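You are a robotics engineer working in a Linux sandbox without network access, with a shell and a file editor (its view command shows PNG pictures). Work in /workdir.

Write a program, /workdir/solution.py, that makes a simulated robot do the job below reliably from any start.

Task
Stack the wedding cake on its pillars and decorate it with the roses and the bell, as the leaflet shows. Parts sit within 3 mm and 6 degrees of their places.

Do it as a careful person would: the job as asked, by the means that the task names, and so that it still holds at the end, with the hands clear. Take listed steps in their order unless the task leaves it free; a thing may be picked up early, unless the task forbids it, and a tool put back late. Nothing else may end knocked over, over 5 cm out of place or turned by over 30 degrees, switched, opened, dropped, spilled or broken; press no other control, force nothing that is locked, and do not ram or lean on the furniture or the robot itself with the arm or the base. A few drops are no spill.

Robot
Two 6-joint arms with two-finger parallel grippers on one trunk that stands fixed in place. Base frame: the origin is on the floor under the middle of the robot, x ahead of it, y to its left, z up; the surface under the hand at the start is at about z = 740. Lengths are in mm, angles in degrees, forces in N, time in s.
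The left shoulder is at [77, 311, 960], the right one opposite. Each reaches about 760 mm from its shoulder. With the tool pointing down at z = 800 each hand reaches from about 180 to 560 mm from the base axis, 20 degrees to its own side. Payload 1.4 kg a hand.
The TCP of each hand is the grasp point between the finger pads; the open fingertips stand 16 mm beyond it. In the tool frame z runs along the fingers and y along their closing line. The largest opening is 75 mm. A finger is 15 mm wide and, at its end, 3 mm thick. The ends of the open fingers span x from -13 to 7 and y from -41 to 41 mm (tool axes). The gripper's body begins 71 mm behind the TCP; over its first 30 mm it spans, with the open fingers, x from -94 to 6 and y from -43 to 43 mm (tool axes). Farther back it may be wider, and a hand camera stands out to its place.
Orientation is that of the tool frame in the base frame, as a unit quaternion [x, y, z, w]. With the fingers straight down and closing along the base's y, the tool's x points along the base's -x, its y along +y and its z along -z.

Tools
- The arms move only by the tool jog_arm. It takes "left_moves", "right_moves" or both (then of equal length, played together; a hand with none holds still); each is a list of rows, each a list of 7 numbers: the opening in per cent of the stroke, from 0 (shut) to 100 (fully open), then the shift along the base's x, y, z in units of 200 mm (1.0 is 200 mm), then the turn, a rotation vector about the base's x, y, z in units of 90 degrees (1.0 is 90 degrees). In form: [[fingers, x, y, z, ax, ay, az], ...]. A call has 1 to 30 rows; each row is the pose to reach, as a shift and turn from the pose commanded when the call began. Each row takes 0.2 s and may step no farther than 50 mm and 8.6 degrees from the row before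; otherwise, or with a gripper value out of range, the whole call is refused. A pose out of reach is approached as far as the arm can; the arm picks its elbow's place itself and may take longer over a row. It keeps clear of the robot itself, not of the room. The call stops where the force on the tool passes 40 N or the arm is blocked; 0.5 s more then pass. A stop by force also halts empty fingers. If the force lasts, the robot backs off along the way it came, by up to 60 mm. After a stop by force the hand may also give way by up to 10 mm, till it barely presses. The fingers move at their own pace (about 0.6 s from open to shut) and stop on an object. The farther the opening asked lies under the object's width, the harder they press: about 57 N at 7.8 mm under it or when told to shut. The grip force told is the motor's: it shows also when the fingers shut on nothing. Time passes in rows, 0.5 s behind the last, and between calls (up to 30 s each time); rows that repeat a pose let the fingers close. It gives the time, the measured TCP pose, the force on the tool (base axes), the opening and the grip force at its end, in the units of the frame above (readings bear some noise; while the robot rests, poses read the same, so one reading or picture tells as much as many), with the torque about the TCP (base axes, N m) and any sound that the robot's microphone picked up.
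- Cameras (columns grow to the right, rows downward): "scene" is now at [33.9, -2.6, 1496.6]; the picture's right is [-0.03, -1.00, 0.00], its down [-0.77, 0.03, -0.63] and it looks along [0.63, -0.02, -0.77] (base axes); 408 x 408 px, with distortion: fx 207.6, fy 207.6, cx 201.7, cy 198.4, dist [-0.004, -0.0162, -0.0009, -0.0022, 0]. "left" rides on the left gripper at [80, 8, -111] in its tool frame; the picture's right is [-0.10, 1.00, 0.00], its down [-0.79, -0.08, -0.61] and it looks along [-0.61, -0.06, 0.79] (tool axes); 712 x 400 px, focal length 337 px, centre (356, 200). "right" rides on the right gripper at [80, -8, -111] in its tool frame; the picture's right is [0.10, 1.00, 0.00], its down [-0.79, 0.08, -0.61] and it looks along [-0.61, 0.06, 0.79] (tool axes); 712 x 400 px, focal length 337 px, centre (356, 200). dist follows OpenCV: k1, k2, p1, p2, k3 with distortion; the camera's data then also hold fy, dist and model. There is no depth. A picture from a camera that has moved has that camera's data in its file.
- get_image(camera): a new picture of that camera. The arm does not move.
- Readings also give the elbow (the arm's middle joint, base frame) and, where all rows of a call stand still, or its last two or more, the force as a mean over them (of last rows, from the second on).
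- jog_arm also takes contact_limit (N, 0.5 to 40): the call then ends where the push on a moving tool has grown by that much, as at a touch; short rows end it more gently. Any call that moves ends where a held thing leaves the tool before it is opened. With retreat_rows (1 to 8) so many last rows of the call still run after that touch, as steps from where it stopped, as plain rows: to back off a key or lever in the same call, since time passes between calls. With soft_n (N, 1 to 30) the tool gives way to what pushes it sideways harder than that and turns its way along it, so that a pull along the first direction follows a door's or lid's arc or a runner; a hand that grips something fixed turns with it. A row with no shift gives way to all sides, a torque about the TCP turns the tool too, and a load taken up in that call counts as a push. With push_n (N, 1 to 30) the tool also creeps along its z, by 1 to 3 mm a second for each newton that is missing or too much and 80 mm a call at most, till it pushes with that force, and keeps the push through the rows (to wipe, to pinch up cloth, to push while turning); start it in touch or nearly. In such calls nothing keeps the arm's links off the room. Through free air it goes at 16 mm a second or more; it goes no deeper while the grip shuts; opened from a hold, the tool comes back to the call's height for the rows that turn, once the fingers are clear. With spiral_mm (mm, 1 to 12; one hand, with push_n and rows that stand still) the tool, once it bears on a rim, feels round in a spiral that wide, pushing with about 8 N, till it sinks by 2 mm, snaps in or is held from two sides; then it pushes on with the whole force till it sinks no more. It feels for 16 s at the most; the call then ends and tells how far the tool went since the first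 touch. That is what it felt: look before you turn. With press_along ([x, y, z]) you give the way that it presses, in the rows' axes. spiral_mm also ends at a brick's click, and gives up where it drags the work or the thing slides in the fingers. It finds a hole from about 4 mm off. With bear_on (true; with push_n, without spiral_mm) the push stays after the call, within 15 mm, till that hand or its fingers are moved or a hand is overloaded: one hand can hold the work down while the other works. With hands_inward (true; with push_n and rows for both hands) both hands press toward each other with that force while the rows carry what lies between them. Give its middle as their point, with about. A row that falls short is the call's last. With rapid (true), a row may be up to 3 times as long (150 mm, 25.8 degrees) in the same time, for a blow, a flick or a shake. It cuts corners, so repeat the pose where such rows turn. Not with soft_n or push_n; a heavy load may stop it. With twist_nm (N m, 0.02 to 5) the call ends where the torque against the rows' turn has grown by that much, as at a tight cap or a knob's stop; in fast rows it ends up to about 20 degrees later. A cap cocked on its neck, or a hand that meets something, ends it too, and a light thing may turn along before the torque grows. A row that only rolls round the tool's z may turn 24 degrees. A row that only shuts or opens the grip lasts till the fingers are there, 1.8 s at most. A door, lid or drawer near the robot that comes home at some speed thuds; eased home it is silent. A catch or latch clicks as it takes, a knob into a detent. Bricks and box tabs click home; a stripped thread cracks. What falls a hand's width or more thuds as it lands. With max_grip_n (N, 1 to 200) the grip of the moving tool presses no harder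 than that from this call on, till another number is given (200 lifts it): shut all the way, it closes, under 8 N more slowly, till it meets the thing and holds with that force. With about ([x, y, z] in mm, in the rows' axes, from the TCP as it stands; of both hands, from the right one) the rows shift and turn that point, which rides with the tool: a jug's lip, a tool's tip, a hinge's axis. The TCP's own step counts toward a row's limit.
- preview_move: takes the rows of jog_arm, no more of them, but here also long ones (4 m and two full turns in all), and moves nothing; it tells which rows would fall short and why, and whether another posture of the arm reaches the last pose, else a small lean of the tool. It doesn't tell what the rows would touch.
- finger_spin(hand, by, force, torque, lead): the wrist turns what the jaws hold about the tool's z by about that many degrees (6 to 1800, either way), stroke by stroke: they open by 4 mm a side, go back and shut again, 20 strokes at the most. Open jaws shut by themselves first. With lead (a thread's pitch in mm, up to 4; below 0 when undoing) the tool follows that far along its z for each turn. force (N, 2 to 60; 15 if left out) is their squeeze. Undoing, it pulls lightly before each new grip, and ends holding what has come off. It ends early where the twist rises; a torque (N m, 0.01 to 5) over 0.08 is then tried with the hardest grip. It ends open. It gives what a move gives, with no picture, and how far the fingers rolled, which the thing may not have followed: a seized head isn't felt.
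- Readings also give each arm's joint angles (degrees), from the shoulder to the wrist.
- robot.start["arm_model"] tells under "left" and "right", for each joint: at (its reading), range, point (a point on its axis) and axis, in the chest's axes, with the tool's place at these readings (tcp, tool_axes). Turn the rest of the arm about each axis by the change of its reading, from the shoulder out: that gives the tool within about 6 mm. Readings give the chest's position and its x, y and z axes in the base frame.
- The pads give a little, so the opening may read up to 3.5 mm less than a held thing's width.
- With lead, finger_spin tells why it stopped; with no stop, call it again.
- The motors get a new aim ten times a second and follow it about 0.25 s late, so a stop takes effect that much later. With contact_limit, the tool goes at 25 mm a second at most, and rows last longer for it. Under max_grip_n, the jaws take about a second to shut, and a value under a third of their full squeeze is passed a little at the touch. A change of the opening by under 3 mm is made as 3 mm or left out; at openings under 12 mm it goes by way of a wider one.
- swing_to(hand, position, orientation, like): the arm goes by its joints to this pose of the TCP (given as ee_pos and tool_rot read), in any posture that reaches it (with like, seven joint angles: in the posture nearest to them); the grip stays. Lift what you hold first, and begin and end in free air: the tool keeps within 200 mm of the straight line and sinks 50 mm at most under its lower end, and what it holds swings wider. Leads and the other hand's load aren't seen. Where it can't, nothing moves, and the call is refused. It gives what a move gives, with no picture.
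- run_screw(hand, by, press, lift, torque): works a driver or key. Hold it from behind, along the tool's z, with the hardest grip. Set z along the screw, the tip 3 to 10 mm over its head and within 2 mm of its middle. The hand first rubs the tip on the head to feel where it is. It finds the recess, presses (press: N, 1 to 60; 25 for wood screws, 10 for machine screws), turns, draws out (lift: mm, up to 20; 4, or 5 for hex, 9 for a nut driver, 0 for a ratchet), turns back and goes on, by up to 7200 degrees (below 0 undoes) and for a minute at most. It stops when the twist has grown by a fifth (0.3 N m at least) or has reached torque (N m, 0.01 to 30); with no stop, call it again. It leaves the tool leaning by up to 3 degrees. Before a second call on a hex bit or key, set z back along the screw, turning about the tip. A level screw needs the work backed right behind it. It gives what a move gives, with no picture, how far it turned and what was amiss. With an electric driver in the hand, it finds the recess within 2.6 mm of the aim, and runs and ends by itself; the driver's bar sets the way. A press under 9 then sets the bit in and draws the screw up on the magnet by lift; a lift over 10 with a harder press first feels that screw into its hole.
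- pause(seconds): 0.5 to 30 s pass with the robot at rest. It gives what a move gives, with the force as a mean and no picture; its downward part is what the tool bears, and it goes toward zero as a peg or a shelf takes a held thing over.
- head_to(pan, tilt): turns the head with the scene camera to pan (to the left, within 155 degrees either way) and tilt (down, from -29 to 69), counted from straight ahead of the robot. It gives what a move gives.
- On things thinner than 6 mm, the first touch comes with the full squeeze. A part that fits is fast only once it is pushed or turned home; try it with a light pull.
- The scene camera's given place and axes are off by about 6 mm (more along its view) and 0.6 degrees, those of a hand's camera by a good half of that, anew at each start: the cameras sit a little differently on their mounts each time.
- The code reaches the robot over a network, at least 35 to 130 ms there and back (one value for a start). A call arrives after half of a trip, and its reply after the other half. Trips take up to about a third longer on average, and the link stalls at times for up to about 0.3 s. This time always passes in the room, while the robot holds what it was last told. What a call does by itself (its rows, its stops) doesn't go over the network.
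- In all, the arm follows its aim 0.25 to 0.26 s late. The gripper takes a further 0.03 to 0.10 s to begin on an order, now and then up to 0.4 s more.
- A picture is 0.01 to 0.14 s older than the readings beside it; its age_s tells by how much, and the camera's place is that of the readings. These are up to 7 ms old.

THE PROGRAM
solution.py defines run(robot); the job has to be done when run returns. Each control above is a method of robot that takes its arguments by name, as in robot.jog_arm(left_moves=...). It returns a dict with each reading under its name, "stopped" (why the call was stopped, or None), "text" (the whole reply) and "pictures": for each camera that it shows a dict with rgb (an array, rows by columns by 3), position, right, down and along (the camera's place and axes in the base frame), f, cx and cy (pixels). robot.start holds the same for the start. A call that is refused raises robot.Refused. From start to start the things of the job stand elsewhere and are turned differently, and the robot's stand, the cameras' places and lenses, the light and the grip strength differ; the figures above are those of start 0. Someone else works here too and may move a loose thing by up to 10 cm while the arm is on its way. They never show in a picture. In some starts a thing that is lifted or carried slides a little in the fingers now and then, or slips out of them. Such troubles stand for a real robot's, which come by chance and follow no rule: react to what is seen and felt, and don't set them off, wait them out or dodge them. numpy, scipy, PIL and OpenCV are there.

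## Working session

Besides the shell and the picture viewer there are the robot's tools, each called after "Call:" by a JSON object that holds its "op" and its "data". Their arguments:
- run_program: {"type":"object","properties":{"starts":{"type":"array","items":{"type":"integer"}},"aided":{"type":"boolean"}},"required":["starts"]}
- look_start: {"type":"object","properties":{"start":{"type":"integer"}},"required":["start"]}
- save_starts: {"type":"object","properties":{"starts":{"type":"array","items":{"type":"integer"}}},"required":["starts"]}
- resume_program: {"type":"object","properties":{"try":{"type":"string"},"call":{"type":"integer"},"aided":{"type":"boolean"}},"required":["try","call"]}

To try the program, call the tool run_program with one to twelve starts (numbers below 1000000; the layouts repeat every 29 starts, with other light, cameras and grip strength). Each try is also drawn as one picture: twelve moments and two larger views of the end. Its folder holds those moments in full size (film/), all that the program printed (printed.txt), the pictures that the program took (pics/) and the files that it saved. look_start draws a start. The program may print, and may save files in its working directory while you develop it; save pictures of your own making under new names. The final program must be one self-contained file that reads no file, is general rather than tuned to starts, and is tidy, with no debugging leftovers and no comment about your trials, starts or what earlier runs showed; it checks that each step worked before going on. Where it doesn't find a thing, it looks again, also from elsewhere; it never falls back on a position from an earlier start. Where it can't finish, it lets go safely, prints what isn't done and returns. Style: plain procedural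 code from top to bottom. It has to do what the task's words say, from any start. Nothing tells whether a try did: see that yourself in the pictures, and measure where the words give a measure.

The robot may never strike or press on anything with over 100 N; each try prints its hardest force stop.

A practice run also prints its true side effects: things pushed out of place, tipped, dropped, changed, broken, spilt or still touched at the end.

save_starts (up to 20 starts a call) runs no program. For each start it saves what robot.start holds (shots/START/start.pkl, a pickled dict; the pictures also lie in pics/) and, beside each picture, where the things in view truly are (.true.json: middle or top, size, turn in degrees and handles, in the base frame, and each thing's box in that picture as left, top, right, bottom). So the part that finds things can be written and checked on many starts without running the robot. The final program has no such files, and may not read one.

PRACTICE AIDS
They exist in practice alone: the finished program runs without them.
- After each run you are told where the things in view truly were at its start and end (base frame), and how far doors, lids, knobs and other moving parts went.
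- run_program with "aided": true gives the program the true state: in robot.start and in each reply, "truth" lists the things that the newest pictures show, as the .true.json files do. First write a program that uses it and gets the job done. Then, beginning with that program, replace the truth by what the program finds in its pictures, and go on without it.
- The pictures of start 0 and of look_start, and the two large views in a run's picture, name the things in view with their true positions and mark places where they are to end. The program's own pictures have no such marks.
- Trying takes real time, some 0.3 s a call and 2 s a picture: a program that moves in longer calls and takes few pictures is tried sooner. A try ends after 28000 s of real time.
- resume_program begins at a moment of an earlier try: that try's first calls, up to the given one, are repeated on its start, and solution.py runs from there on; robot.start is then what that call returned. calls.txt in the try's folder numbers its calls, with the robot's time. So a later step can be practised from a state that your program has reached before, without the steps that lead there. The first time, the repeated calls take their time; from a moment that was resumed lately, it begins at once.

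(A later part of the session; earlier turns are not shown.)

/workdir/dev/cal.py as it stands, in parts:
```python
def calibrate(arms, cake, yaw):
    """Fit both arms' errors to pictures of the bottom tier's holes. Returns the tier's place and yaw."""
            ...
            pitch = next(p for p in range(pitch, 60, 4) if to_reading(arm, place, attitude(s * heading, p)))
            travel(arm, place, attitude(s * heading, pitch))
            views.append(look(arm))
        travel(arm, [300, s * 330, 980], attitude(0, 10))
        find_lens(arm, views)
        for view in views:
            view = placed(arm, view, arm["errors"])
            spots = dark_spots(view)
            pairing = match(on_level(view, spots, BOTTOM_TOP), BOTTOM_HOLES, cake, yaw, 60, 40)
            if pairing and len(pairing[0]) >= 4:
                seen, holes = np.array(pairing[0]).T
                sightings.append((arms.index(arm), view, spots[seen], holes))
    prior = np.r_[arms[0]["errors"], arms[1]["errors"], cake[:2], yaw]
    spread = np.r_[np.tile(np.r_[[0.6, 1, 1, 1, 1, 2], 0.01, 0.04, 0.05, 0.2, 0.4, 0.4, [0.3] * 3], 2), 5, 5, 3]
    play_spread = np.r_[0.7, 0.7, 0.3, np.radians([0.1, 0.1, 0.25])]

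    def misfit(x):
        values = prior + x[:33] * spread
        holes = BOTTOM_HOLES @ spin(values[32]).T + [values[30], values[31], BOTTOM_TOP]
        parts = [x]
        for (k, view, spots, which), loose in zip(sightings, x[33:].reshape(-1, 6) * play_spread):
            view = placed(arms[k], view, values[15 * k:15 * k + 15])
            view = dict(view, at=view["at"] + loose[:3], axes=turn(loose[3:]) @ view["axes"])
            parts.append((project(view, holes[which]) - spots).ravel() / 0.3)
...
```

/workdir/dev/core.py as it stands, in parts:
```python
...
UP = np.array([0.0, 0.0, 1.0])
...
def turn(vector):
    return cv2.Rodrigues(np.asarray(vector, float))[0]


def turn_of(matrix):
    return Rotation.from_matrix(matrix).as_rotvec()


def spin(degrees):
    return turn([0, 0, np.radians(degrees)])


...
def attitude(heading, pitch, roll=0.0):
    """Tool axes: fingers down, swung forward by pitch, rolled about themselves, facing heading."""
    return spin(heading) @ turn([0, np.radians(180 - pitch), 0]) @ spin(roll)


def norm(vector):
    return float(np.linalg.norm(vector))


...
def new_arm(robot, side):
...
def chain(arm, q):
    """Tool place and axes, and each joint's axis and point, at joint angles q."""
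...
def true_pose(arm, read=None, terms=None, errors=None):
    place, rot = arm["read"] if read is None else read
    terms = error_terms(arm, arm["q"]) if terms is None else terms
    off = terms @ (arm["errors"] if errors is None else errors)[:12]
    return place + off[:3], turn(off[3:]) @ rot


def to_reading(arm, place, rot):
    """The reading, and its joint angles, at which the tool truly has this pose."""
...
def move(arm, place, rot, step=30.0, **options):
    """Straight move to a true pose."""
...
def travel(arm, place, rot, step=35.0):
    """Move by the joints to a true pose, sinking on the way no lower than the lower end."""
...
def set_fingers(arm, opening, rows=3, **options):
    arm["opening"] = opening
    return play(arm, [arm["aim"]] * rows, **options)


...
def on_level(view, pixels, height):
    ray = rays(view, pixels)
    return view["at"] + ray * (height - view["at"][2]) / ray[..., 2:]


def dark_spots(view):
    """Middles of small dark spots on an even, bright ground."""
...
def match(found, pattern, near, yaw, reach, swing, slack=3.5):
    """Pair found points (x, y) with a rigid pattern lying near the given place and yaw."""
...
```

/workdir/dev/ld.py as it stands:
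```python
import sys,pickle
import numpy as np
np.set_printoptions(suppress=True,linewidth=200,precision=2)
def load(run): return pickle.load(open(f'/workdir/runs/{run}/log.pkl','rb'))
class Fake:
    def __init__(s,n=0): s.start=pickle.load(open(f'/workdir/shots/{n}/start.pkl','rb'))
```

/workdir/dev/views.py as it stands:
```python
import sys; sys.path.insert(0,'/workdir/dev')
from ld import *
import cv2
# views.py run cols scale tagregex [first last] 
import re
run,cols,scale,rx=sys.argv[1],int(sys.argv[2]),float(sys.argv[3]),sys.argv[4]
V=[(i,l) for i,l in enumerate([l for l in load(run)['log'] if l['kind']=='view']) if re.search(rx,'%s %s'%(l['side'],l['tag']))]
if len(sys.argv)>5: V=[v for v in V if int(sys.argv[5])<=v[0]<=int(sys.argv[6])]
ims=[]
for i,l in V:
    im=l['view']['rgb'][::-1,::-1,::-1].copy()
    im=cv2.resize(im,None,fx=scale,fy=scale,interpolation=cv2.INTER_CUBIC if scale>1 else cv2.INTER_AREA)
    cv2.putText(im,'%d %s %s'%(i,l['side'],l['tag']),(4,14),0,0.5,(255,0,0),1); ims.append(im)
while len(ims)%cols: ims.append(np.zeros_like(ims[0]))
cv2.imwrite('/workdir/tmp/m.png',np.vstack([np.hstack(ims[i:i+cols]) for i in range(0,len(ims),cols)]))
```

```bash
cd /workdir; cat > tmp/a.py <<'E'
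import sys,json; sys.path.insert(0,'/workdir/dev')
from ld import *
exec(open('/workdir/dev/core.py').read())
L=new_arm(Fake(0),'left')
def things(n):
    T=json.load(open(f'/workdir/shots/{n}/pics/000_scene.true.json'))
    T=T if isinstance(T,list) else T.get('things',T)
    return {t['name']:t for t in T}
q0=np.radians([-30,45,120,20,30,-15])
def pose(c,h,pitch,z):
    r=attitude(h,90-pitch,-90)
    p=np.r_[c[:2],z]-60*spin(h)[:,0]+4*r[:,0]
    return p,r
def ok(p,r,table=True):
    g=None
    for q in (q0,np.radians([0,45,120,-60,60,-80]),np.radians([-35,55,115,60,18,-50])):
        L['q']=q; g=to_reading(L,p,r)
        if g: break
    if not g: return '.'
    _,_,ax,pts=chain(L,g[2])
    a=ax[4]; low=pts[4][2]+min(0,52*a[2])-40*np.sqrt(1-a[2]**2)
    if low<742: return 't'
    cam=p+r@[95,8,-115]
    for pt,rad in ((cam,28),(pts[4]+20*a,45),(pts[3],40),(pts[5],40),(pts[5]+50*r[:,2]*-1,35)):
        d=np.array([max(0,pt[0]-165),max(0,pt[1]-430),max(0,pt[2]-856,798-pt[2])])
        if norm(d)<rad: return 's'
    return '#'
hs=range(-110,-24,5)
print('heads',list(hs))
for n in range(20):
    T=things(n); m=T['middle tier']; b=T['bottom tier']
    c=np.array(m['centre']); cb=np.array(b['centre'])
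    s=[''.join(ok(*pose(c,h,p,z)) for h in hs) for p,z in ((20,783),(13,800))]
    d=''.join(ok(*pose(cb,h,0,893)) for h in range(-110,-4,5))
    print(n,c[:2],m['yaw']+90,*s,'|',cb[:2],b['yaw']+90,d)
E
python3 tmp/a.py
```

```text
heads [-110, -105, -100, -95, -90, -85, -80, -75, -70, -65, -60, -55, -50, -45, -40, -35, -30, -25]
0 [357. 212.] -3.0 ...#######ssss.... ....######ssss.... | [407. -27.] -1.0 ..####................
1 [351. 221.] -26.0 ...######ssssss... .....####sssss.... | [429. -33.] -4.0 ..#####...............
2 [417. 221.] 24.0 ....###########... ......########.... | [386. -53.] -6.0 ..###.................
3 [334. 208.] 7.0 ..######ssssss.... ....t###ssssss.... | [409. -49.] 7.0 ..####................
4 [364. 216.] 12.0 ...#######sssss... .....#####ssss.... | [469. -54.] -12.0 ..#######.............
5 [430. 194.] 9.0 ....###########... .....########..... | [386. -51.] 11.0 ..###.................
6 [428. 225.] 25.0 ....############.. ......########.... | [387. -44.] -8.0 ..###.................
7 [335. 222.] -10.0 ..######sssssss... ....tt##ssssss.... | [416. -47.] 6.0 ..####................
8 [344. 213.] -30.0 ..######sssssss... ....t###ssssss.... | [432. -62.] -3.0 ..#####...............
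9 [347. 203.] 5.0 ..#######sssss.... ....#####ssss..... | [393. -56.] -10.0 ..###.................
10 [338. 216.] -13.0 ..######sssssss... ....t###ssssss.... | [463. -36.] 2.0 ...######.............
11 [308. 188.] -11.0 ######ssssssss.... ...tt#sssssss..... | [467. -54.] 0.0 ..#######.............
12 [365. 235.] 13.0 ...########ssss... .....#####ssss.... | [430. -57.] 6.0 ..#####...............
13 [331. 224.] -4.0 ..#####ssssssss... ....tt#sssssss.... | [471. -42.] -3.0 ...######.............
14 [325. 207.] 2.0 .######sssssss.... ....t##sssssss.... | [453. -48.] -2.0 ..######..............
15 [402. 202.] 6.0 ...############... .....########..... | [431. -65.] 5.0 ..#####...............
16 [320. 223.] -12.0 ..####sssssssss... ....tttssssssss... | [446. -67.] -4.0 ..######..............
17 [398. 191.] -1.0 ...###########.... ....#########..... | [471. -52.] -13.0 ..#######.............
18 [342. 216.] 33.0 ..######sssssss... ....t###ssssss.... | [394. -63.] -1.0 .#####................
19 [392. 200.] -5.0 ...###########.... .....########..... | [390. -66.] -5.0 .####.................
```

```bash
cd /workdir; cat > tmp/b.py <<'E'
exec(open('/workdir/tmp/a.py').read().split("hs=range")[0])
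def pose(c,h,pitch,z,roll=-90):
    r=attitude(h,90-pitch,roll)
    p=np.r_[c[:2],z]-60*spin(h)[:,0]+4*r[:,0]
    return p,r
hs=list(range(-130,35,5))
print(' '*22,''.join('|' if h%45==0 else ' ' for h in hs),' (-90,-45,0)')
for roll in (-90,90):
  for cb in ([330,0],[386,-53],[430,-45],[470,-50],[520,-50]):
    for p in (0,5,9,13):
        print('%4d %-12s %3d '%(roll,cb,p),''.join(ok(*pose(np.array(cb),h,p,893+1.6*p,roll)) for h in hs))
for roll in (-90,90):
  for cb in ([310,200],[350,215],[390,200],[430,220]):
    for p,z in ((20,783),(25,782),(30,780),(15,805),(20,812)):
        print('%4d %-12s %3d '%(roll,cb,p),''.join(ok(*pose(np.array(cb),h,p,z,roll)) for h in hs),z)
E
python3 tmp/b.py
```

```text
                               |        |        |        (-90,-45,0)
 -90 [330, 0]       0  .................................
 -90 [330, 0]       5  .....######..............#.......
 -90 [330, 0]       9  ....#########..........##........
 -90 [330, 0]      13  ...##############....###.........
 -90 [386, -53]     0  ......###........................
 -90 [386, -53]     5  ....#########...........####.....
 -90 [386, -53]     9  ....#############...######.......
 -90 [386, -53]    13  ....#####################........
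 -90 [430, -45]     0  ......#####..................#...
 -90 [430, -45]     5  .....##########.........#####....
 -90 [430, -45]     9  .....#######################.....
 -90 [430, -45]    13  ....#######################......
 -90 [470, -50]     0  ......#######...............###..
 -90 [470, -50]     5  .....#############....########...
 -90 [470, -50]     9  .....#######################.....
 -90 [470, -50]    13  .....######################......
 -90 [520, -50]     0  .......#########..........######.
 -90 [520, -50]     5  ......#########################..
 -90 [520, -50]     9  ......#######################....
 -90 [520, -50]    13  ......######################.....
  90 [330, 0]       0  .................................
  90 [330, 0]       5  .......##..............#####s....
  90 [330, 0]       9  ........###.........##########...
  90 [330, 0]      13  .........####....#############...
  90 [386, -53]     0  .........................ss#.....
  90 [386, -53]     5  ......####...........#########...
  90 [386, -53]     9  ........######...#############...
  90 [386, -53]    13  .........######################..
  90 [430, -45]     0  ......#..................#####...
  90 [430, -45]     5  .......#####.........##########..
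  90 [430, -45]     9  ........#######################..
  90 [430, -45]    13  .........######################..
  90 [470, -50]     0  ......###...............######...
  90 [470, -50]     5  .......#######.....#############.
  90 [470, -50]     9  ........########################.
  90 [470, -50]    13  .........#######################.
  90 [520, -50]     0  ......######..........#########..
  90 [520, -50]     5  .......#########################.
  90 [520, -50]     9  .........#######################.
  90 [520, -50]    13  ..........######################.
 -90 [310, 200]    20  .....#####ssssssss............... 783
 -90 [310, 200]    25  ...#######ssssssss............... 782
 -90 [310, 200]    30  ..########ssssssss............... 780
 -90 [310, 200]    15  .......###ssssssss............... 805
 -90 [310, 200]    20  .....#####ssssssss............... 812
 -90 [350, 215]    20  ......#######ssssss.............. 783
 -90 [350, 215]    25  .....########ssssss.............. 782
 -90 [350, 215]    30  ....#########sssssss............. 780
 -90 [350, 215]    15  ........#####sssss............... 805
 -90 [350, 215]    20  .......######ssssss.............. 812
 -90 [390, 200]    20  .......###########............... 783
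 -90 [390, 200]    25  ......#############.............. 782
 -90 [390, 200]    30  .....###############............. 780
 -90 [390, 200]    15  ........##########............... 805
 -90 [390, 200]    20  .......############.............. 812
 -90 [430, 220]    20  ........###########.............. 783
 -90 [430, 220]    25  .......##############............ 782
 -90 [430, 220]    30  .......###############........... 780
 -90 [430, 220]    15  .........##########.............. 805
 -90 [430, 220]    20  .........###########............. 812
  90 [310, 200]    20  ...####...................sssssss 783
  90 [310, 200]    25  ..##......................sssssss 782
  90 [310, 200]    30  ###.......................sssssss 780
  90 [310, 200]    15  .....####..................ssssss 805
  90 [310, 200]    20  ....###....................ssssss 812
  90 [350, 215]    20  .....#......................sssss 783
  90 [350, 215]    25  ...........................ssssss 782
  90 [350, 215]    30  ..#........................ssssss 780
  90 [350, 215]    15  ......###...................sssss 805
  90 [350, 215]    20  .....#.....................ssssss 812
  90 [390, 200]    20  ............................ssss# 783
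  90 [390, 200]    25  ...........................ssss## 782
  90 [390, 200]    30  ..........................ssss### 780
  90 [390, 200]    15  .............................sss# 805
  90 [390, 200]    20  ...........................ssss## 812
  90 [430, 220]    20  .............................s### 783
  90 [430, 220]    25  ...........................s##### 782
  90 [430, 220]    30  ..........................####### 780
  90 [430, 220]    15  .............................s### 805
  90 [430, 220]    20  ............................##### 812
```

```bash
cd /workdir; python3 - <<'E'
s=open('dev/cal.py').read()
s=s.replace('''                sightings.append((arms.index(arm), view, spots[seen], holes))
''','''                sightings.append((arms.index(arm), view, spots[seen], holes))
        if sum(sighting[0] == arms.index(arm) for sighting in sightings) < 4:
            print("few", [(s[0], len(s[3])) for s in sightings])
            return None
''').replace("cake, yaw, 60, 40)","cake, yaw, 40, 40)")
open('dev/cal.py','w').write(s)
E
cat > dev/dbg.py <<'E'


# ======== dev logging
import pickle, base64, copy
np.set_printoptions(suppress=True, linewidth=200, precision=2)
LOG = []
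CALLS = [0]
MARKS = {}
class Counted:
    def __init__(s, robot): s.r = robot; s.start = robot.start
    def __getattr__(s, n):
        if n == 'Refused': return s.r.Refused
        def f(**k):
            out = getattr(s.r, n)(**k)
            CALLS[0] += 1
            return out
        return f
_look, _play = look, play
def look(arm, tag=None):
    v = _look(arm)
    LOG.append(dict(kind='view', call=CALLS[0], side=arm['side'], tag=tag, width=arm['width'], lens=arm['lens'].copy(), view=dict(v, rgb=v['rgb'].astype(np.uint8))))
    return v
def play(arm, poses, **o):
    r = _play(arm, poses, **o)
    LOG.append(dict(kind='play', call=CALLS[0], side=arm['side'], aim=poses[-1], read=arm['read'], q=arm['q'], force=arm['force'], width=arm['width'], stop=r, true=true_pose(arm)))
    if r: print('STOP', arm['side'], r)
    return r
def mark(name, L, R, **state):
    play(L, [L['aim']])
    MARKS[name] = copy.deepcopy(dict(call=CALLS[0], L=dict(L, robot=None), R=dict(R, robot=None), state=state))
    print('MARK', name, CALLS[0])
def restore(robot):
    m = pickle.loads(base64.b64decode(STATE))
    m['L']['robot'] = m['R']['robot'] = robot
    CALLS[0] = m['call']
    return m['L'], m['R'], m['state']
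def save(**k):
    pickle.dump(dict(log=LOG, marks=MARKS, **k), open('log.pkl', 'wb'))
def show(arm, t=''):
    p, r = true_pose(arm)
    print(t, arm['side'], 'true', p.round(1), 'lag', (arm['read'][0] - arm['aim'][0]).round(1), np.degrees(turn_of(arm['read'][1] @ arm['aim'][1].T)).round(1), 'F', arm['force'], 'w', arm['width'], 'q', np.degrees(arm['q']).round())
def truth(robot, camera='scene'):
    return robot.get_image(camera=camera).get('truth')
def thing(robot, name, camera='scene'):
    r = [t for t in truth(robot, camera) if t['name'] == name]
    return r[0] if r else None
def dev_start(robot):
    L, R = new_arm(robot, 'left'), new_arm(robot, 'right')
    travel(R, [300, -400, 980], attitude(0, 10))
    for _ in range(3):
        t = thing(robot, 'bottom tier')
        r = calibrate([R, L], np.array(t['centre'][:2]), t['yaw'] + 90)
        if r: return L, R, r[0], r[1]
def tr(arm, p, a, tag=None):
    try:
        travel(arm, p, a); show(arm)
        if tag: return look(arm, tag)
    except Failed as e: print(e)
def run(robot):
    try: experiment(Counted(robot))
    finally: save()
E
cat > dev/mk.sh <<'E'
#!/bin/bash
# mk.sh [run mark] < experiment
cd /workdir
cat ${PARTS:-dev/core.py dev/cal.py} dev/dbg.py > solution.py
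if [ -n "$1" ]; then python3 - "$1" "$2" >> solution.py 3<&0 </dev/null -c "" ; python3 -c "
import pickle,base64,sys
m=pickle.load(open('/workdir/runs/$1/log.pkl','rb'))['marks']['$2']
print('STATE=%r'%base64.b64encode(pickle.dumps(m)))
print('resume at call',m['call'],file=sys.stderr)" >> solution.py; fi
cat >> solution.py
E
sed -i 's/python3 - "$1" "$2" >> solution.py 3<&0 <\/dev\/null -c "" ; //' dev/mk.sh; chmod +x dev/mk.sh
dev/mk.sh <<'E'
MID=np.array([(21.2,21.2,0),(21.2,-21.2,0),(-21.2,-21.2,0),(-21.2,21.2,0)])
def experiment(robot):
    L,R,cake,yaw=dev_start(robot)
    t=thing(robot,'middle tier'); c=np.array(t['centre'][:2]+[0.]); print(t)
    travel(L,c+[-20,70,900],attitude(-70,20)); v=look(L,'mid')
    sp=dark_spots(v); m=match(on_level(v,sp,806),MID,c,0,40,46); print(m)
    c[:2]=m[1]
    tr(R,[330,40,900],attitude(80,25),'watch')
    mark('ready',L,R,c=c,cy=m[2],cake=cake,yaw=yaw)
    head=-85; f=spin(head)[:,0]
    r=attitude(head,70,-90); s=-np.sign(r[2,1]); tip=np.array([-3,s*37.5,15.6])
    travel(L,c-95*f+[0,0,800]-r@tip,r); show(L)
    move(L,c-90*f+[0,0,750]-r@tip,r,10); show(L)
    move(L,c-90*f+[0,0,740]-r@tip,r,3); show(L); p,rr=true_pose(L); print('tip',p+rr@tip); look(L,'down')
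    move(L,c-46*f+[0,0,740]-r@tip,r,4); show(L); p,rr=true_pose(L); print('tip',p+rr@tip); look(L,'in'); look(R,'in')
    print(thing(robot,'middle tier'))
    mark('in',L,R,c=c,cy=m[2],cake=cake,yaw=yaw)
    th=14
    tilt=turn(np.cross(UP,f)*np.radians(th)); pivot=c+32.5*f+[0,0,740]
    r0=attitude(head,90,-90); p0=c-48*f+[0,0,779]-r0@[-3,0,15.6]
    p1,r1=pivot+tilt@(p0-pivot),tilt@r0
    move(L,p1,r1,4); show(L); look(L,'tilt'); look(R,'tilt'); print(thing(robot,'middle tier'))
    set_fingers(L,0,rows=8,max_grip_n=6); show(L); look(L,'grip'); look(R,'grip'); print(thing(robot,'middle tier'))
    move(L,p1+[0,0,40],r1,4); show(L); look(L,'lift'); look(R,'lift'); print(thing(robot,'middle tier'))
    r2=attitude(head,85,-90)
    move(L,p1+[20,0,70],r2,6); show(L); look(L,'level'); look(R,'level'); print(thing(robot,'middle tier'))
    robot.pause(seconds=15); look(L,'wait'); look(R,'wait'); print(thing(robot,'middle tier'))
E
```

```text
(no output)
```

Call:
{"op": "run_program", "data": {"starts": [0], "aided": true}}

```text
start 0: the program crashed; ended at 68 s after 53 calls; force stops 0; side effects: wc middle broken; wc middle is still touched; picture: runs/010_start0/film.png
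truly, at the start (base frame, mm): bottom tier middle [407.0, -27.0, 778.0], turned -91.0 degrees; middle tier middle [357.0, 212.0, 773.0], turned -93.0 degrees; top tier middle [365.0, -219.0, 768.0], turned -110.0 degrees; bell topper middle [486.0, -406.0, 778.0], turned -105.0 degrees; tall pillar middle [593.0, 307.0, 793.0], turned -83.0 degrees; short pillar middle [539.0, 300.0, 788.0], turned -83.0 degrees; tall pillar middle [599.0, 255.0, 793.0], turned -83.0 degrees; short pillar middle [546.0, 248.0, 788.0], turned -83.0 degrees; tall pillar middle [606.0, 204.0, 793.0], turned -83.0 degrees; short pillar middle [552.0, 197.0, 788.0], turned -83.0 degrees; tall pillar middle [612.0, 152.0, 793.0], turned -83.0 degrees; short pillar middle [559.0, 145.0, 788.0], turned -83.0 degrees; rose pick middle [575.0, -306.0, 770.0], turned -105.0 degrees; rose pick middle [502.0, -348.0, 770.0], turned -105.0 degrees; rose pick middle [533.0, -232.0, 770.0], turned -105.0 degrees; rose pick middle [560.0, -364.0, 770.0], turned -105.0 degrees
truly, at the end (base frame, mm): bottom tier middle [407.0, -27.0, 778.0], turned -91.0 degrees; middle tier middle [360.0, 192.0, 800.0], turned -93.0 degrees; top tier middle [365.0, -219.0, 768.0], turned -110.0 degrees; tall pillar middle [593.0, 307.0, 793.0], turned -83.0 degrees; short pillar middle [539.0, 300.0, 788.0], turned -83.0 degrees; tall pillar middle [599.0, 255.0, 793.0], turned -83.0 degrees; short pillar middle [546.0, 248.0, 788.0], turned -83.0 degrees; tall pillar middle [606.0, 204.0, 793.0], turned -83.0 degrees; short pillar middle [552.0, 197.0, 788.0], turned -83.0 degrees; tall pillar middle [612.0, 152.0, 793.0], turned -83.0 degrees; short pillar middle [559.0, 145.0, 788.0], turned -83.0 degrees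; pillar rack middle [576.0, 226.0, 765.0], turned -83.0 degrees
330.2  38.9 901.2] lag [ 0.2 -1.1  1.2] [-0.  -0.1 -0.2] F [-0.4 -0.3 -0.1] w 75.0 q [ 49.  26.  92.  41.  77. -30.]
MARK ready 32
 left true [344.  311.4 840.4] lag [-1.  -0.6 -0.3] [ 0.3 -0.4 -0.3] F [-5.6 -5.6  2.2] w 75.0 q [-28.  52.  95.  80.  31. -53.]
 left true [344.8 308.1 792.3] lag [-0.7  1.1  1.7] [ 0.2 -0.1 -0. ] F [-1.6 -0.8  0.4] w 75.0 q [-27.  59.  94.  73.  30. -52.]
 left true [344.  307.5 782. ] lag [-1.4  0.4  1.3] [ 0.1  0.  -0. ] F [-1.7 -0.3  0.8] w 75.0 q [-27.  61.  94.  72.  30. -52.]
tip [347.18 305.94 741.38]
 left true [348.4 264.3 778.9] lag [-0.8  1.1 -1.6] [ 0.1  0.3 -0. ] F [ 1.6  1.9 -1.4] w 75.0 q [-20.  57. 102.  58.  26. -41.]
tip [351.36 262.84 738.35]
{'name': 'middle tier', 'centre': [357.0, 212.0, 773.0], 'size': [144.0, 144.0, 66.0], 'yaw': -93.0, 'tilt': 0, 'foot_top_z': [740.0, 806.0]}
MARK in 41
 left true [348.8 266.8 797.7] lag [-0.1  0.1 -3.4] [ 0.9 -0.9 -0.7] F [ 0.4 -0.5 -0.8] w 75.0 q [-22.  60.  97.  72.  23. -53.]
{'name': 'middle tier', 'centre': [357.0, 207.0, 778.0], 'size': [144.0, 144.0, 66.0], 'yaw': -94.0, 'tilt': 8, 'foot_top_z': [735.0, 821.0]}
 left true [347.9 267.  796.8] lag [-1.   0.3 -4.3] [ 0.7 -0.9 -0.6] F [-0.3 -1.3 -0.1] w 52.1 q [-22.  60.  97.  72.  23. -54.]
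{'name': 'middle tier', 'centre': [357.0, 204.0, 780.0], 'size': [144.0, 144.0, 66.0], 'yaw': -93.0, 'tilt': 14, 'foot_top_z': [730.0, 830.0]}
STOP left stopped in row 10 (left hand): the held thing left the tool; the commanded pose is now the measured one
 left true [347.  268.3 832.2] lag [0. 0. 0.] [0. 0. 0.] F [-2.5 -2.1  1.5] w 31.1 q [-22.  54.  98.  77.  24. -54.]
{'name': 'middle tier', 'centre': [360.0, 192.0, 800.0], 'size': [144.0, 144.0, 66.0], 'yaw': -93.0, 'tilt': 38, 'foot_top_z': [725.0, 876.0]}
Traceback (most recent call last):
  File "solution.py", line 400, in run
    try: experiment(Counted(robot))
         ~~~~~~~~~~^^^^^^^^^^^^^^^^
  File "solution.py", line 427, in experiment
    move(L,p1+[20,0,70],r2,6); show(L); look(L,'level'); look(R,'level'); print(thing(robot,'middle tier'))
    ~~~~^^^^^^^^^^^^^^^^^^^^^
  File "solution.py", line 164, in move
    raise Failed("the %s arm cannot reach %s" % (arm["side"], np.round(place)))
<run_path>.Failed: the left arm cannot reach [369. 267. 871.]
```

```bash
cd /workdir; head -8 runs/010_start0/printed.txt; python3 dev/views.py 010_start0 2 0.8 'in|tilt|grip|lift'
```

```text
cal [(0, 9), (0, 8), (0, 9), (0, 10), (0, 9), (1, 9), (1, 8), (1, 9), (1, 10), (1, 9)] 13.396247897094824 [408.76 -26.88  -0.93] 
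 [ 0.09 -0.54  0.12 -0.62  0.82  1.65 -0.    0.07 -0.    0.35  0.57  0.4   0.18 -0.09  0.07] [  85.47   -9.78 -113.08] 
 [-0.7   0.2  -0.31  0.65 -0.29  1.19 -0.    0.06 -0.01  0.4   0.48  0.4  -0.17  0.08 -0.04] [  74.47    9.83 -104.12]
{'name': 'middle tier', 'centre': [357.0, 212.0, 773.0], 'size': [144.0, 144.0, 66.0], 'yaw': -93.0, 'tilt': 0, 'foot_top_z': [740.0, 806.0]}
([(np.int64(1), 0), (np.int64(3), 1), (np.int64(2), 2), (np.int64(0), 3)], array([356.44, 215.81]), np.float64(-3.206618536340231))
 right true [330.2  38.9 901.2] lag [ 0.2 -1.1  1.2] [-0.  -0.1 -0.2] F [-0.4 -0.3 -0.1] w 75.0 q [ 49.  26.  92.  41.  77. -30.]
MARK ready 32
 left true [344.  311.4 840.4] lag [-1.  -0.6 -0.3] [ 0.3 -0.4 -0.3] F [-5.6 -5.6  2.2] w 75.0 q [-28.  52.  95.  80.  31. -53.]
```

View /workdir/tmp/m.png

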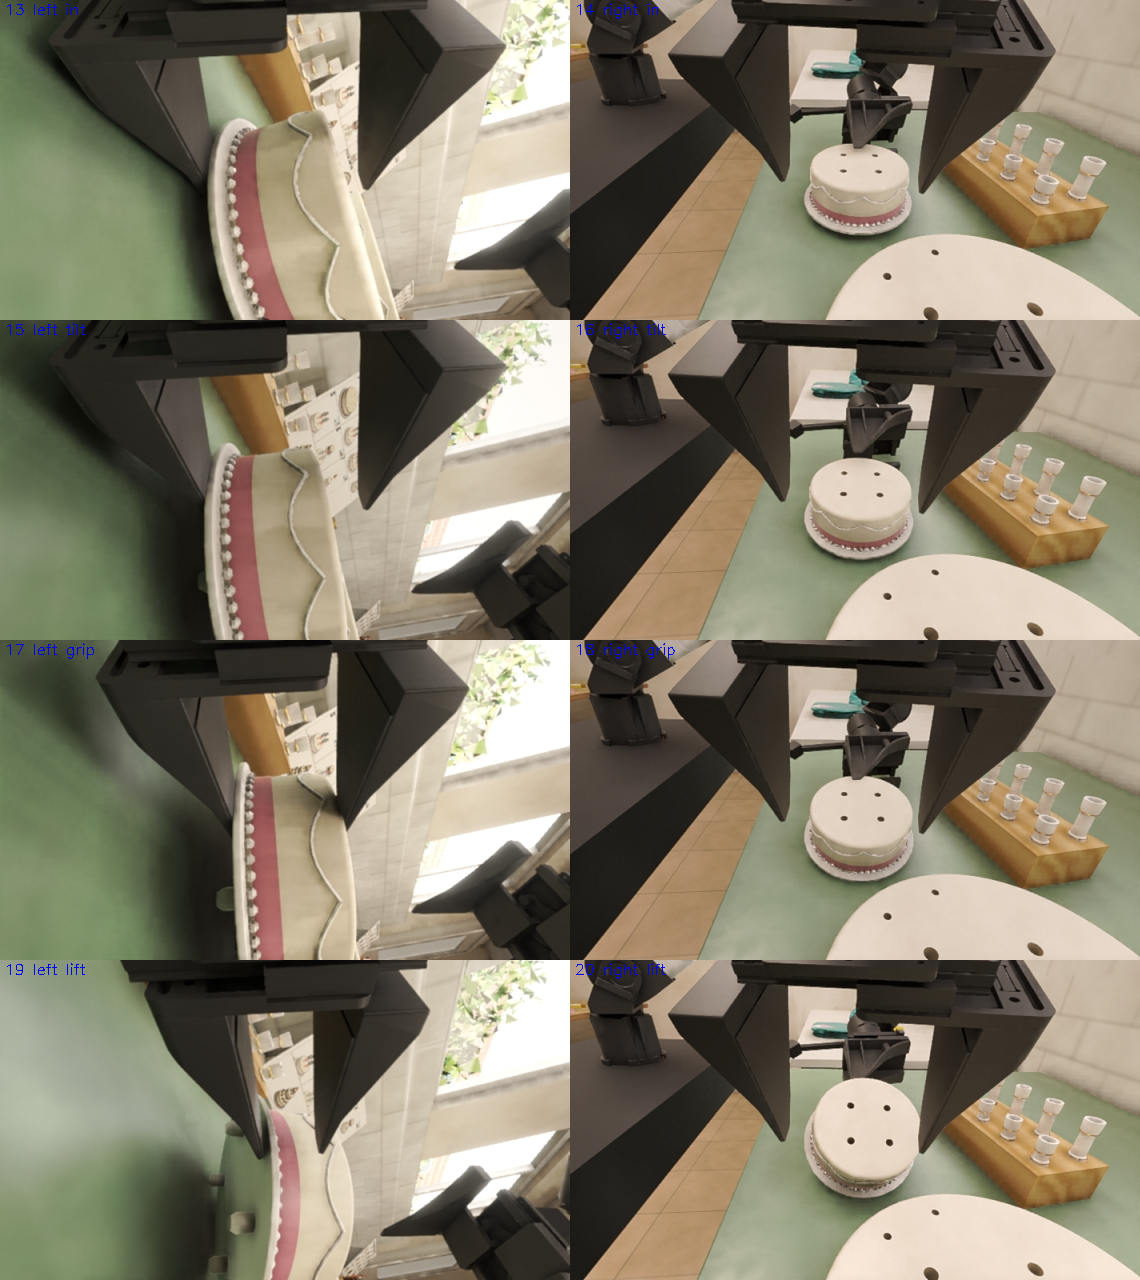

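```bash
cd /workdir; dev/mk.sh 010_start0 ready <<'E'
def experiment(robot):
    L,R,S=restore(robot); c=S['c']
    def T(): 
        t=thing(robot,'middle tier'); print('   tier',t['centre'],t['yaw'],t['tilt'])
    head=-75; f=spin(head)[:,0]; w=16
    L['opening']=w
    r=attitude(head,90-26,-90); s=-np.sign(r[2,1]); tip=np.array([-1,s*w/2,15.6])
    travel(L,c-95*f+[0,0,800]-r@tip,r); show(L)
    move(L,c-90*f+[0,0,755]-r@tip,r,10); show(L)
    move(L,c-88*f+[0,0,745]-r@tip,r,3); show(L); p,rr=true_pose(L); print('tip',p+rr@tip); look(L,'down')
    for d in (70,64):
        move(L,c-d*f+[0,0,745]-r@tip,r,4); show(L); p,rr=true_pose(L); print('tip',p+rr@tip); look(L,'in'); T()
    mark('in',L,R,**S)
    th=17
    tilt=turn(np.cross(UP,f)*np.radians(th)); pivot=c+32.5*f+[0,0,740]
    r0=attitude(head,90,-90); p0=c-52*f+[0,0,754]-r0@[-1,0,15.6]
    p1,r1=pivot+tilt@(p0-pivot),tilt@r0
    move(L,p1,r1,4); show(L); look(L,'tilt'); T()
    mark('tilt',L,R,p1=p1,r1=r1,**S)
    set_fingers(L,0,rows=8); show(L); look(L,'grip');  T()
    move(L,p1+[0,0,40],r1,4); show(L); look(L,'lift'); look(R,'lift'); T()
    r2=attitude(-85,85,-90)
    move(L,p1+[50,-30,90],r2,6); show(L); look(L,'level'); look(R,'level'); T()
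    robot.pause(seconds=15); look(L,'wait'); look(R,'wait'); T()
E
```

```text
resume at call 32
```

Call:
{"op": "resume_program", "data": {"try": "010_start0", "call": 32, "aided": true}}

```text
start 0: the program crashed; ended at 67 s after 22 calls; force stops 0; side effects: wc middle broken; wc middle is still touched; picture: runs/011_start0/film.png
truly, at the start (base frame, mm): bottom tier middle [407.0, -27.0, 778.0], turned -91.0 degrees; middle tier middle [357.0, 212.0, 773.0], turned -93.0 degrees; top tier middle [365.0, -219.0, 768.0], turned -110.0 degrees; bell topper middle [486.0, -406.0, 778.0], turned -105.0 degrees; tall pillar middle [593.0, 307.0, 793.0], turned -83.0 degrees; short pillar middle [539.0, 300.0, 788.0], turned -83.0 degrees; tall pillar middle [599.0, 255.0, 793.0], turned -83.0 degrees; short pillar middle [546.0, 248.0, 788.0], turned -83.0 degrees; tall pillar middle [606.0, 204.0, 793.0], turned -83.0 degrees; short pillar middle [552.0, 197.0, 788.0], turned -83.0 degrees; tall pillar middle [612.0, 152.0, 793.0], turned -83.0 degrees; short pillar middle [559.0, 145.0, 788.0], turned -83.0 degrees; rose pick middle [575.0, -306.0, 770.0], turned -105.0 degrees; rose pick middle [502.0, -348.0, 770.0], turned -105.0 degrees; rose pick middle [533.0, -232.0, 770.0], turned -105.0 degrees; rose pick middle [560.0, -364.0, 770.0], turned -105.0 degrees
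truly, at the end (base frame, mm): bottom tier middle [407.0, -27.0, 778.0], turned -91.0 degrees; middle tier middle [359.0, 191.0, 793.0], turned -98.0 degrees; top tier middle [365.0, -219.0, 768.0], turned -110.0 degrees; tall pillar middle [593.0, 307.0, 793.0], turned -83.0 degrees; short pillar middle [539.0, 300.0, 788.0], turned -83.0 degrees; tall pillar middle [599.0, 255.0, 793.0], turned -83.0 degrees; short pillar middle [546.0, 248.0, 788.0], turned -83.0 degrees; tall pillar middle [606.0, 204.0, 793.0], turned -83.0 degrees; short pillar middle [552.0, 197.0, 788.0], turned -83.0 degrees; tall pillar middle [612.0, 152.0, 793.0], turned -83.0 degrees; short pillar middle [559.0, 145.0, 788.0], turned -83.0 degrees; pillar rack middle [576.0, 226.0, 765.0], turned -83.0 degrees
 left true [328.  317.  813.7] lag [-0.1 -0.4 -0.3] [ 0.4 -0.4 -0.6] F [-1.4 -0.7  0.5] w 15.4 q [-32.  44. 111.  56.  31. -37.]
 left true [328.3 313.2 769.9] lag [-1.1  0.5  0.9] [ 0.2  0.  -0.5] F [-1.4  0.   1.2] w 15.4 q [-31.  51. 111.  48.  31. -36.]
 left true [330.3 312.6 760. ] lag [0.3 1.9 1. ] [ 0.2 -0.1 -0.2] F [0.6 0.8 0.6] w 15.4 q [-31.  53. 110.  46.  31. -35.]
tip [333.95 302.78 745.92]
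 left true [333.5 293.9 756.9] lag [-1.1  0.6 -2.1] [-0.1  0.5 -0.1] F [ 3.   6.6 -4.6] w 15.4 q [-28.  52. 114.  39.  29. -29.]
tip [337.11 283.99 742.86]
   tier [357.0, 212.0, 773.0] -93.0 0
 left true [334.9 290.3 756.5] lag [-1.2  2.8 -2.5] [0.3 0.3 0.1] F [ 0.1  3.  -2.2] w 15.4 q [-27.  52. 114.  37.  29. -28.]
tip [338.55 280.51 742.4 ]
   tier [358.0, 210.0, 773.0] -94.0 0
MARK in 43
 left true [339.  275.3 778.3] lag [-1.1  2.7 -4.4] [ 1.2 -0.4 -0.5] F [ 2.5  6.5 -5.4] w 15.7 q [-26.  53. 112.  46.  21. -36.]
   tier [360.0, 195.0, 780.0] -96.0 12
MARK tilt 47
 left true [338.8 274.4 780. ] lag [-1.3  1.8 -2.7] [ 0.5  0.1 -0. ] F [-0.3  1.8 -2.2] w 1.7 q [-26.  53. 112.  46.  21. -35.]
   tier [362.0, 192.0, 780.0] -95.0 17
 left true [338.1 275.6 812.5] lag [ -1.9   3.1 -10.1] [ 2.2 -0.5 -1.3] F [-0.4  1.5  0. ] w 1.4 q [-25.  46. 113.  51.  23. -36.]
   tier [359.0, 191.0, 793.0] -98.0 31
Traceback (most recent call last):
  File "solution.py", line 400, in run
    try: experiment(Counted(robot))
         ~~~~~~~~~~^^^^^^^^^^^^^^^^
  File "solution.py", line 425, in experiment
    move(L,p1+[50,-30,90],r2,6); show(L); look(L,'level'); look(R,'level'); T()
    ~~~~^^^^^^^^^^^^^^^^^^^^^^^
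  File "solution.py", line 164, in move
    raise Failed("the %s arm cannot reach %s" % (arm["side"], np.round(place)))
<run_path>.Failed: the left arm cannot reach [390. 243. 873.]
```

```bash
cd /workdir; cat > tmp/z.py <<'E'
import sys; sys.path.insert(0,'/workdir/dev')
from ld import *
import cv2,re
run,rx=sys.argv[1:3]
V=[l for l in load(run)['log'] if l['kind']=='view' and re.search(rx,'%s %s'%(l['side'],l['tag']))]
ims=[]
for l in V:
    im=l['view']['rgb'][::-1,::-1,::-1][110:400,240:460]
    im=cv2.rotate(im,cv2.ROTATE_90_COUNTERCLOCKWISE)
    im=(255*(im/255.)**0.7).astype(np.uint8)
    im=cv2.resize(im,None,fx=2,fy=2,interpolation=cv2.INTER_CUBIC)
    cv2.putText(im,l['tag'],(4,14),0,0.5,(255,0,0),1); ims.append(im)
while len(ims)%3: ims.append(0*ims[0])
cv2.imwrite('/workdir/tmp/m.png',np.vstack([np.hstack(ims[i:i+3]) for i in range(0,len(ims),3)]))
E
python3 tmp/z.py 011_start0 left
```

```text
(no output)
```

View /workdir/tmp/m.png

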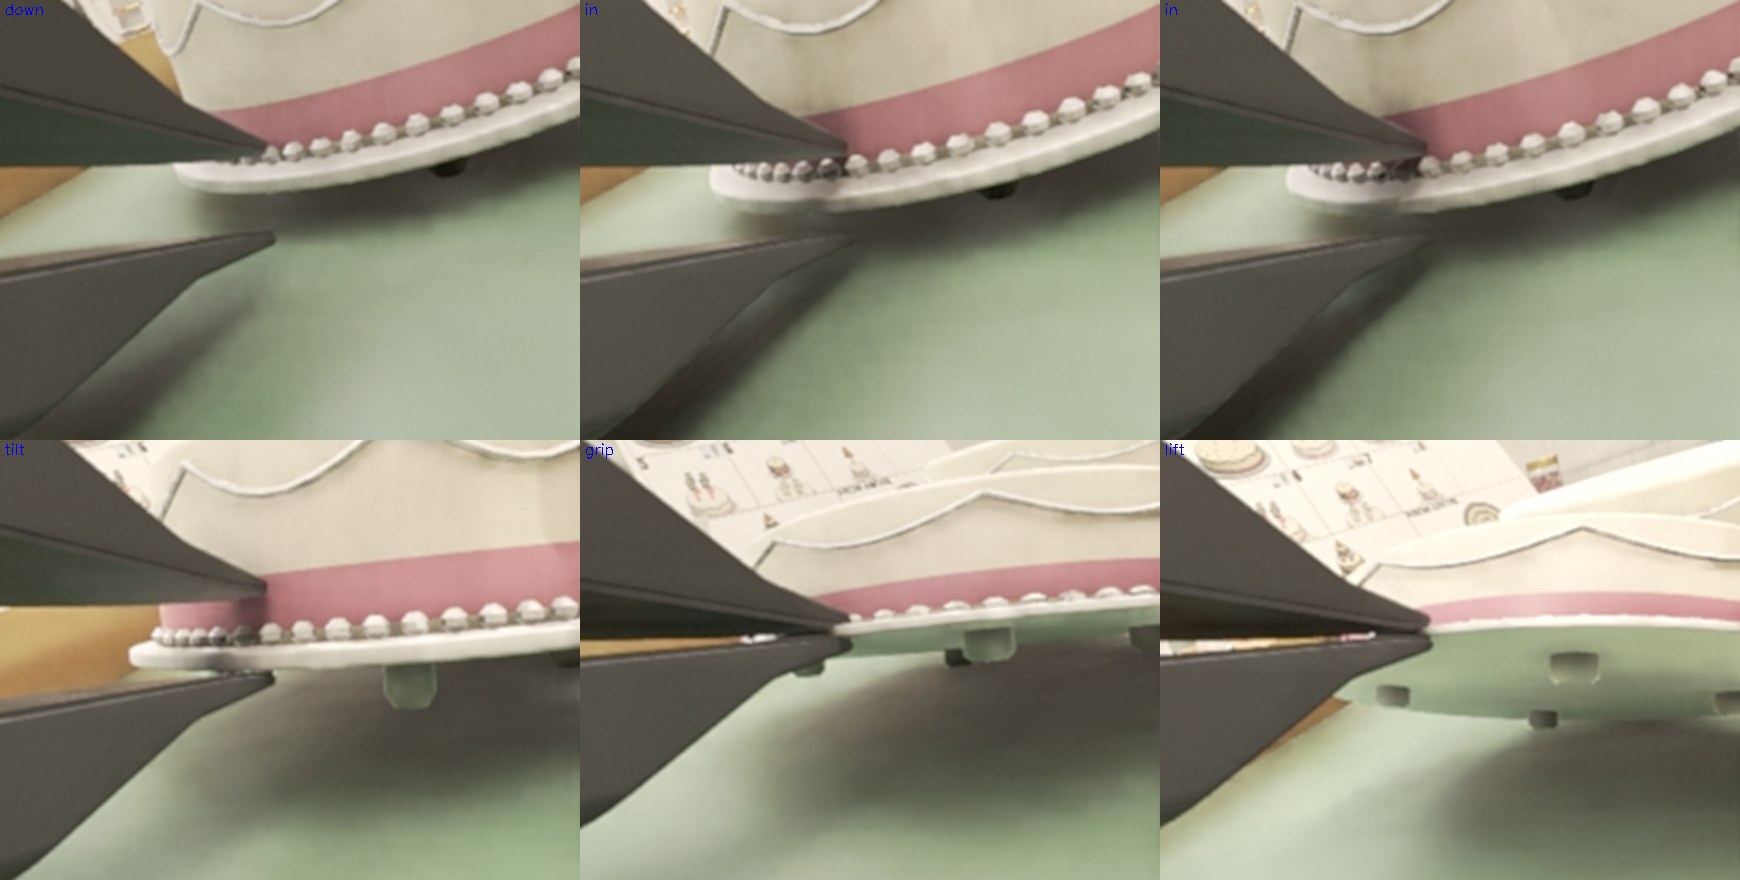

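```bash
cd /workdir; sed -n '40,52p' runs/010_start0/calls.txt | tr '\n' ';'; echo; cat runs/011_start0/calls.txt | tr '\n' ';'; cat > solution.py <<'E'
def run(robot):
    r=robot.pause(seconds=1); print(r['text'][:900])
E
```

```text
40 56.3 s get_image;41 57.1 s jog_arm;42 59.2 s jog_arm;43 59.3 s get_image;44 59.5 s get_image;45 59.7 s get_image;46 63.3 s jog_arm;47 63.5 s get_image;48 63.6 s get_image;49 63.8 s get_image;50 67.4 s jog_arm;51 67.5 s get_image;52 67.7 s get_image;
1 1.6 s jog_arm;2 1.8 s get_image;3 2.6 s jog_arm;4 6.1 s jog_arm;5 6.4 s get_image;6 8.1 s jog_arm;7 8.2 s get_image;8 10.7 s jog_arm;9 10.8 s get_image;10 12.9 s jog_arm;11 13.1 s get_image;12 14.7 s jog_arm;13 14.9 s get_image;14 17.8 s jog_arm;15 18.9 s jog_arm;16 22.9 s jog_arm;17 23.1 s get_image;18 24.8 s jog_arm;19 24.9 s get_image;20 27.4 s jog_arm;21 27.5 s get_image;22 29.6 s jog_arm;23 29.8 s get_image;24 31.5 s jog_arm;25 31.6 s get_image;26 34.9 s jog_arm;27 35.8 s get_image;28 39.3 s jog_arm;29 39.4 s get_image;30 43.5 s jog_arm;31 43.7 s get_image;32 44.5 s jog_arm;33 48.6 s jog_arm;34 50.5 s jog_arm;35 52.2 s jog_arm;36 52.3 s get_image;37 54.2 s jog_arm;38 54.4 s get_image;39 54.5 s get_image;40 55.8 s jog_arm;41 55.9 s get_image;42 56.1 s get_image;43 57.0 s jog_arm;44 59.5 s jog_arm;45 59.6 s get_image;46 59.8 s get_image;47 60.6 s jog_arm;48 63.1 s jog_arm;49 63.2 s get_image;50 63.4 s get_image;51 66.2 s jog_arm;52 66.4 s get_image;53 66.5 s get_image;54 66.7 s get_image;
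```

Call:
{"op": "resume_program", "data": {"try": "010_start0", "call": 47}}

```text
start 0: the program ran to its end; ended at 65 s after 1 calls; force stops 0; side effects: wc middle is still touched; picture: runs/012_start0/film.png
truly, at the start (base frame, mm): bottom tier middle [407.0, -27.0, 778.0], turned -91.0 degrees; middle tier middle [357.0, 212.0, 773.0], turned -93.0 degrees; top tier middle [365.0, -219.0, 768.0], turned -110.0 degrees; bell topper middle [486.0, -406.0, 778.0], turned -105.0 degrees; tall pillar middle [593.0, 307.0, 793.0], turned -83.0 degrees; short pillar middle [539.0, 300.0, 788.0], turned -83.0 degrees; tall pillar middle [599.0, 255.0, 793.0], turned -83.0 degrees; short pillar middle [546.0, 248.0, 788.0], turned -83.0 degrees; tall pillar middle [606.0, 204.0, 793.0], turned -83.0 degrees; short pillar middle [552.0, 197.0, 788.0], turned -83.0 degrees; tall pillar middle [612.0, 152.0, 793.0], turned -83.0 degrees; short pillar middle [559.0, 145.0, 788.0], turned -83.0 degrees; rose pick middle [575.0, -306.0, 770.0], turned -105.0 degrees; rose pick middle [502.0, -348.0, 770.0], turned -105.0 degrees; rose pick middle [533.0, -232.0, 770.0], turned -105.0 degrees; rose pick middle [560.0, -364.0, 770.0], turned -105.0 degrees
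truly, at the end (base frame, mm): bottom tier middle [407.0, -27.0, 778.0], turned -91.0 degrees; middle tier middle [357.0, 204.0, 780.0], turned -93.0 degrees; top tier middle [365.0, -219.0, 768.0], turned -110.0 degrees; tall pillar middle [593.0, 307.0, 793.0], turned -83.0 degrees; short pillar middle [539.0, 300.0, 788.0], turned -83.0 degrees; tall pillar middle [599.0, 255.0, 793.0], turned -83.0 degrees; short pillar middle [546.0, 248.0, 788.0], turned -83.0 degrees; tall pillar middle [606.0, 204.0, 793.0], turned -83.0 degrees; short pillar middle [552.0, 197.0, 788.0], turned -83.0 degrees; tall pillar middle [612.0, 152.0, 793.0], turned -83.0 degrees; short pillar middle [559.0, 145.0, 788.0], turned -83.0 degrees; pillar rack middle [576.0, 226.0, 765.0], turned -83.0 degrees
time_s: 65.1
left_ee_pos: [348.2, 264.1, 798.3]
left_tool_rot: [-0.008, 0.793, -0.609, 0.036]
left_force: [-0.5, -0.4, 0.0]
left_mean force: [-0.53, -0.4, 0.2]
left_moment: [-0.03, 0.01, -0.01]
left_width: 52.1
left_grasp_force: 6.1
left_joint angles: [-21.6, 59.8, 0.0, 96.8, 72.0, 22.9, -53.8]
left_elbow: [290.9, 390.9, 1093.0]
right_ee_pos: [329.5, 39.5, 901.9]
right_tool_rot: [-0.637, 0.739, 0.143, 0.166]
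right_force: [-0.2, -1.3, 0.8]
right_mean force: [-0.61, -0.95, 0.36]
right_moment: [0.0, 0.0, -0.01]
right_width: 75.0
right_grasp_force: 0.1
right_joint angles: [49.4, 25.5, 0.0, 91.6, 41.1, 76.8, -29.7]
right_elbow: [146.9, -198.0, 1197.9]
chest position: [0.1, 0.0, 960.1]
chest axes: [[1.0, 0.0, 0.0], [0.0, 1.0, 0.0], [0.0, 0.0, 1.0]]
head pan, tilt: [-1.9, 50.7]
```

```bash
cd /workdir; cat > solution.py <<'E'
def run(robot):
    r=robot.pause(seconds=1); print(r['left_grasp_force'])
E
```

```text
(no output)
```

Call:
{"op": "resume_program", "data": {"try": "011_start0", "call": 50}}

```text
start 0: the program ran to its end; ended at 65 s after 1 calls; force stops 0; side effects: wc middle broken; wc middle is still touched; picture: runs/013_start0/film.png
truly, at the start (base frame, mm): bottom tier middle [407.0, -27.0, 778.0], turned -91.0 degrees; middle tier middle [357.0, 212.0, 773.0], turned -93.0 degrees; top tier middle [365.0, -219.0, 768.0], turned -110.0 degrees; bell topper middle [486.0, -406.0, 778.0], turned -105.0 degrees; tall pillar middle [593.0, 307.0, 793.0], turned -83.0 degrees; short pillar middle [539.0, 300.0, 788.0], turned -83.0 degrees; tall pillar middle [599.0, 255.0, 793.0], turned -83.0 degrees; short pillar middle [546.0, 248.0, 788.0], turned -83.0 degrees; tall pillar middle [606.0, 204.0, 793.0], turned -83.0 degrees; short pillar middle [552.0, 197.0, 788.0], turned -83.0 degrees; tall pillar middle [612.0, 152.0, 793.0], turned -83.0 degrees; short pillar middle [559.0, 145.0, 788.0], turned -83.0 degrees; rose pick middle [575.0, -306.0, 770.0], turned -105.0 degrees; rose pick middle [502.0, -348.0, 770.0], turned -105.0 degrees; rose pick middle [533.0, -232.0, 770.0], turned -105.0 degrees; rose pick middle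 [560.0, -364.0, 770.0], turned -105.0 degrees
truly, at the end (base frame, mm): bottom tier middle [407.0, -27.0, 778.0], turned -91.0 degrees; middle tier middle [362.0, 192.0, 780.0], turned -95.0 degrees; top tier middle [365.0, -219.0, 768.0], turned -110.0 degrees; bell topper middle [486.0, -406.0, 778.0], turned -105.0 degrees; tall pillar middle [593.0, 307.0, 793.0], turned -83.0 degrees; short pillar middle [539.0, 300.0, 788.0], turned -83.0 degrees; tall pillar middle [599.0, 255.0, 793.0], turned -83.0 degrees; short pillar middle [546.0, 248.0, 788.0], turned -83.0 degrees; tall pillar middle [606.0, 204.0, 793.0], turned -83.0 degrees; short pillar middle [552.0, 197.0, 788.0], turned -83.0 degrees; tall pillar middle [612.0, 152.0, 793.0], turned -83.0 degrees; short pillar middle [559.0, 145.0, 788.0], turned -83.0 degrees; rose pick middle [575.0, -306.0, 770.0], turned -105.0 degrees; rose pick middle [502.0, -348.0, 770.0], turned -105.0 degrees; rose pick middle [533.0, -232.0, 770.0], turned -105.0 degrees; rose pick middle [560.0, -364.0, 770.0], turned -105.0 degrees
57.0
```

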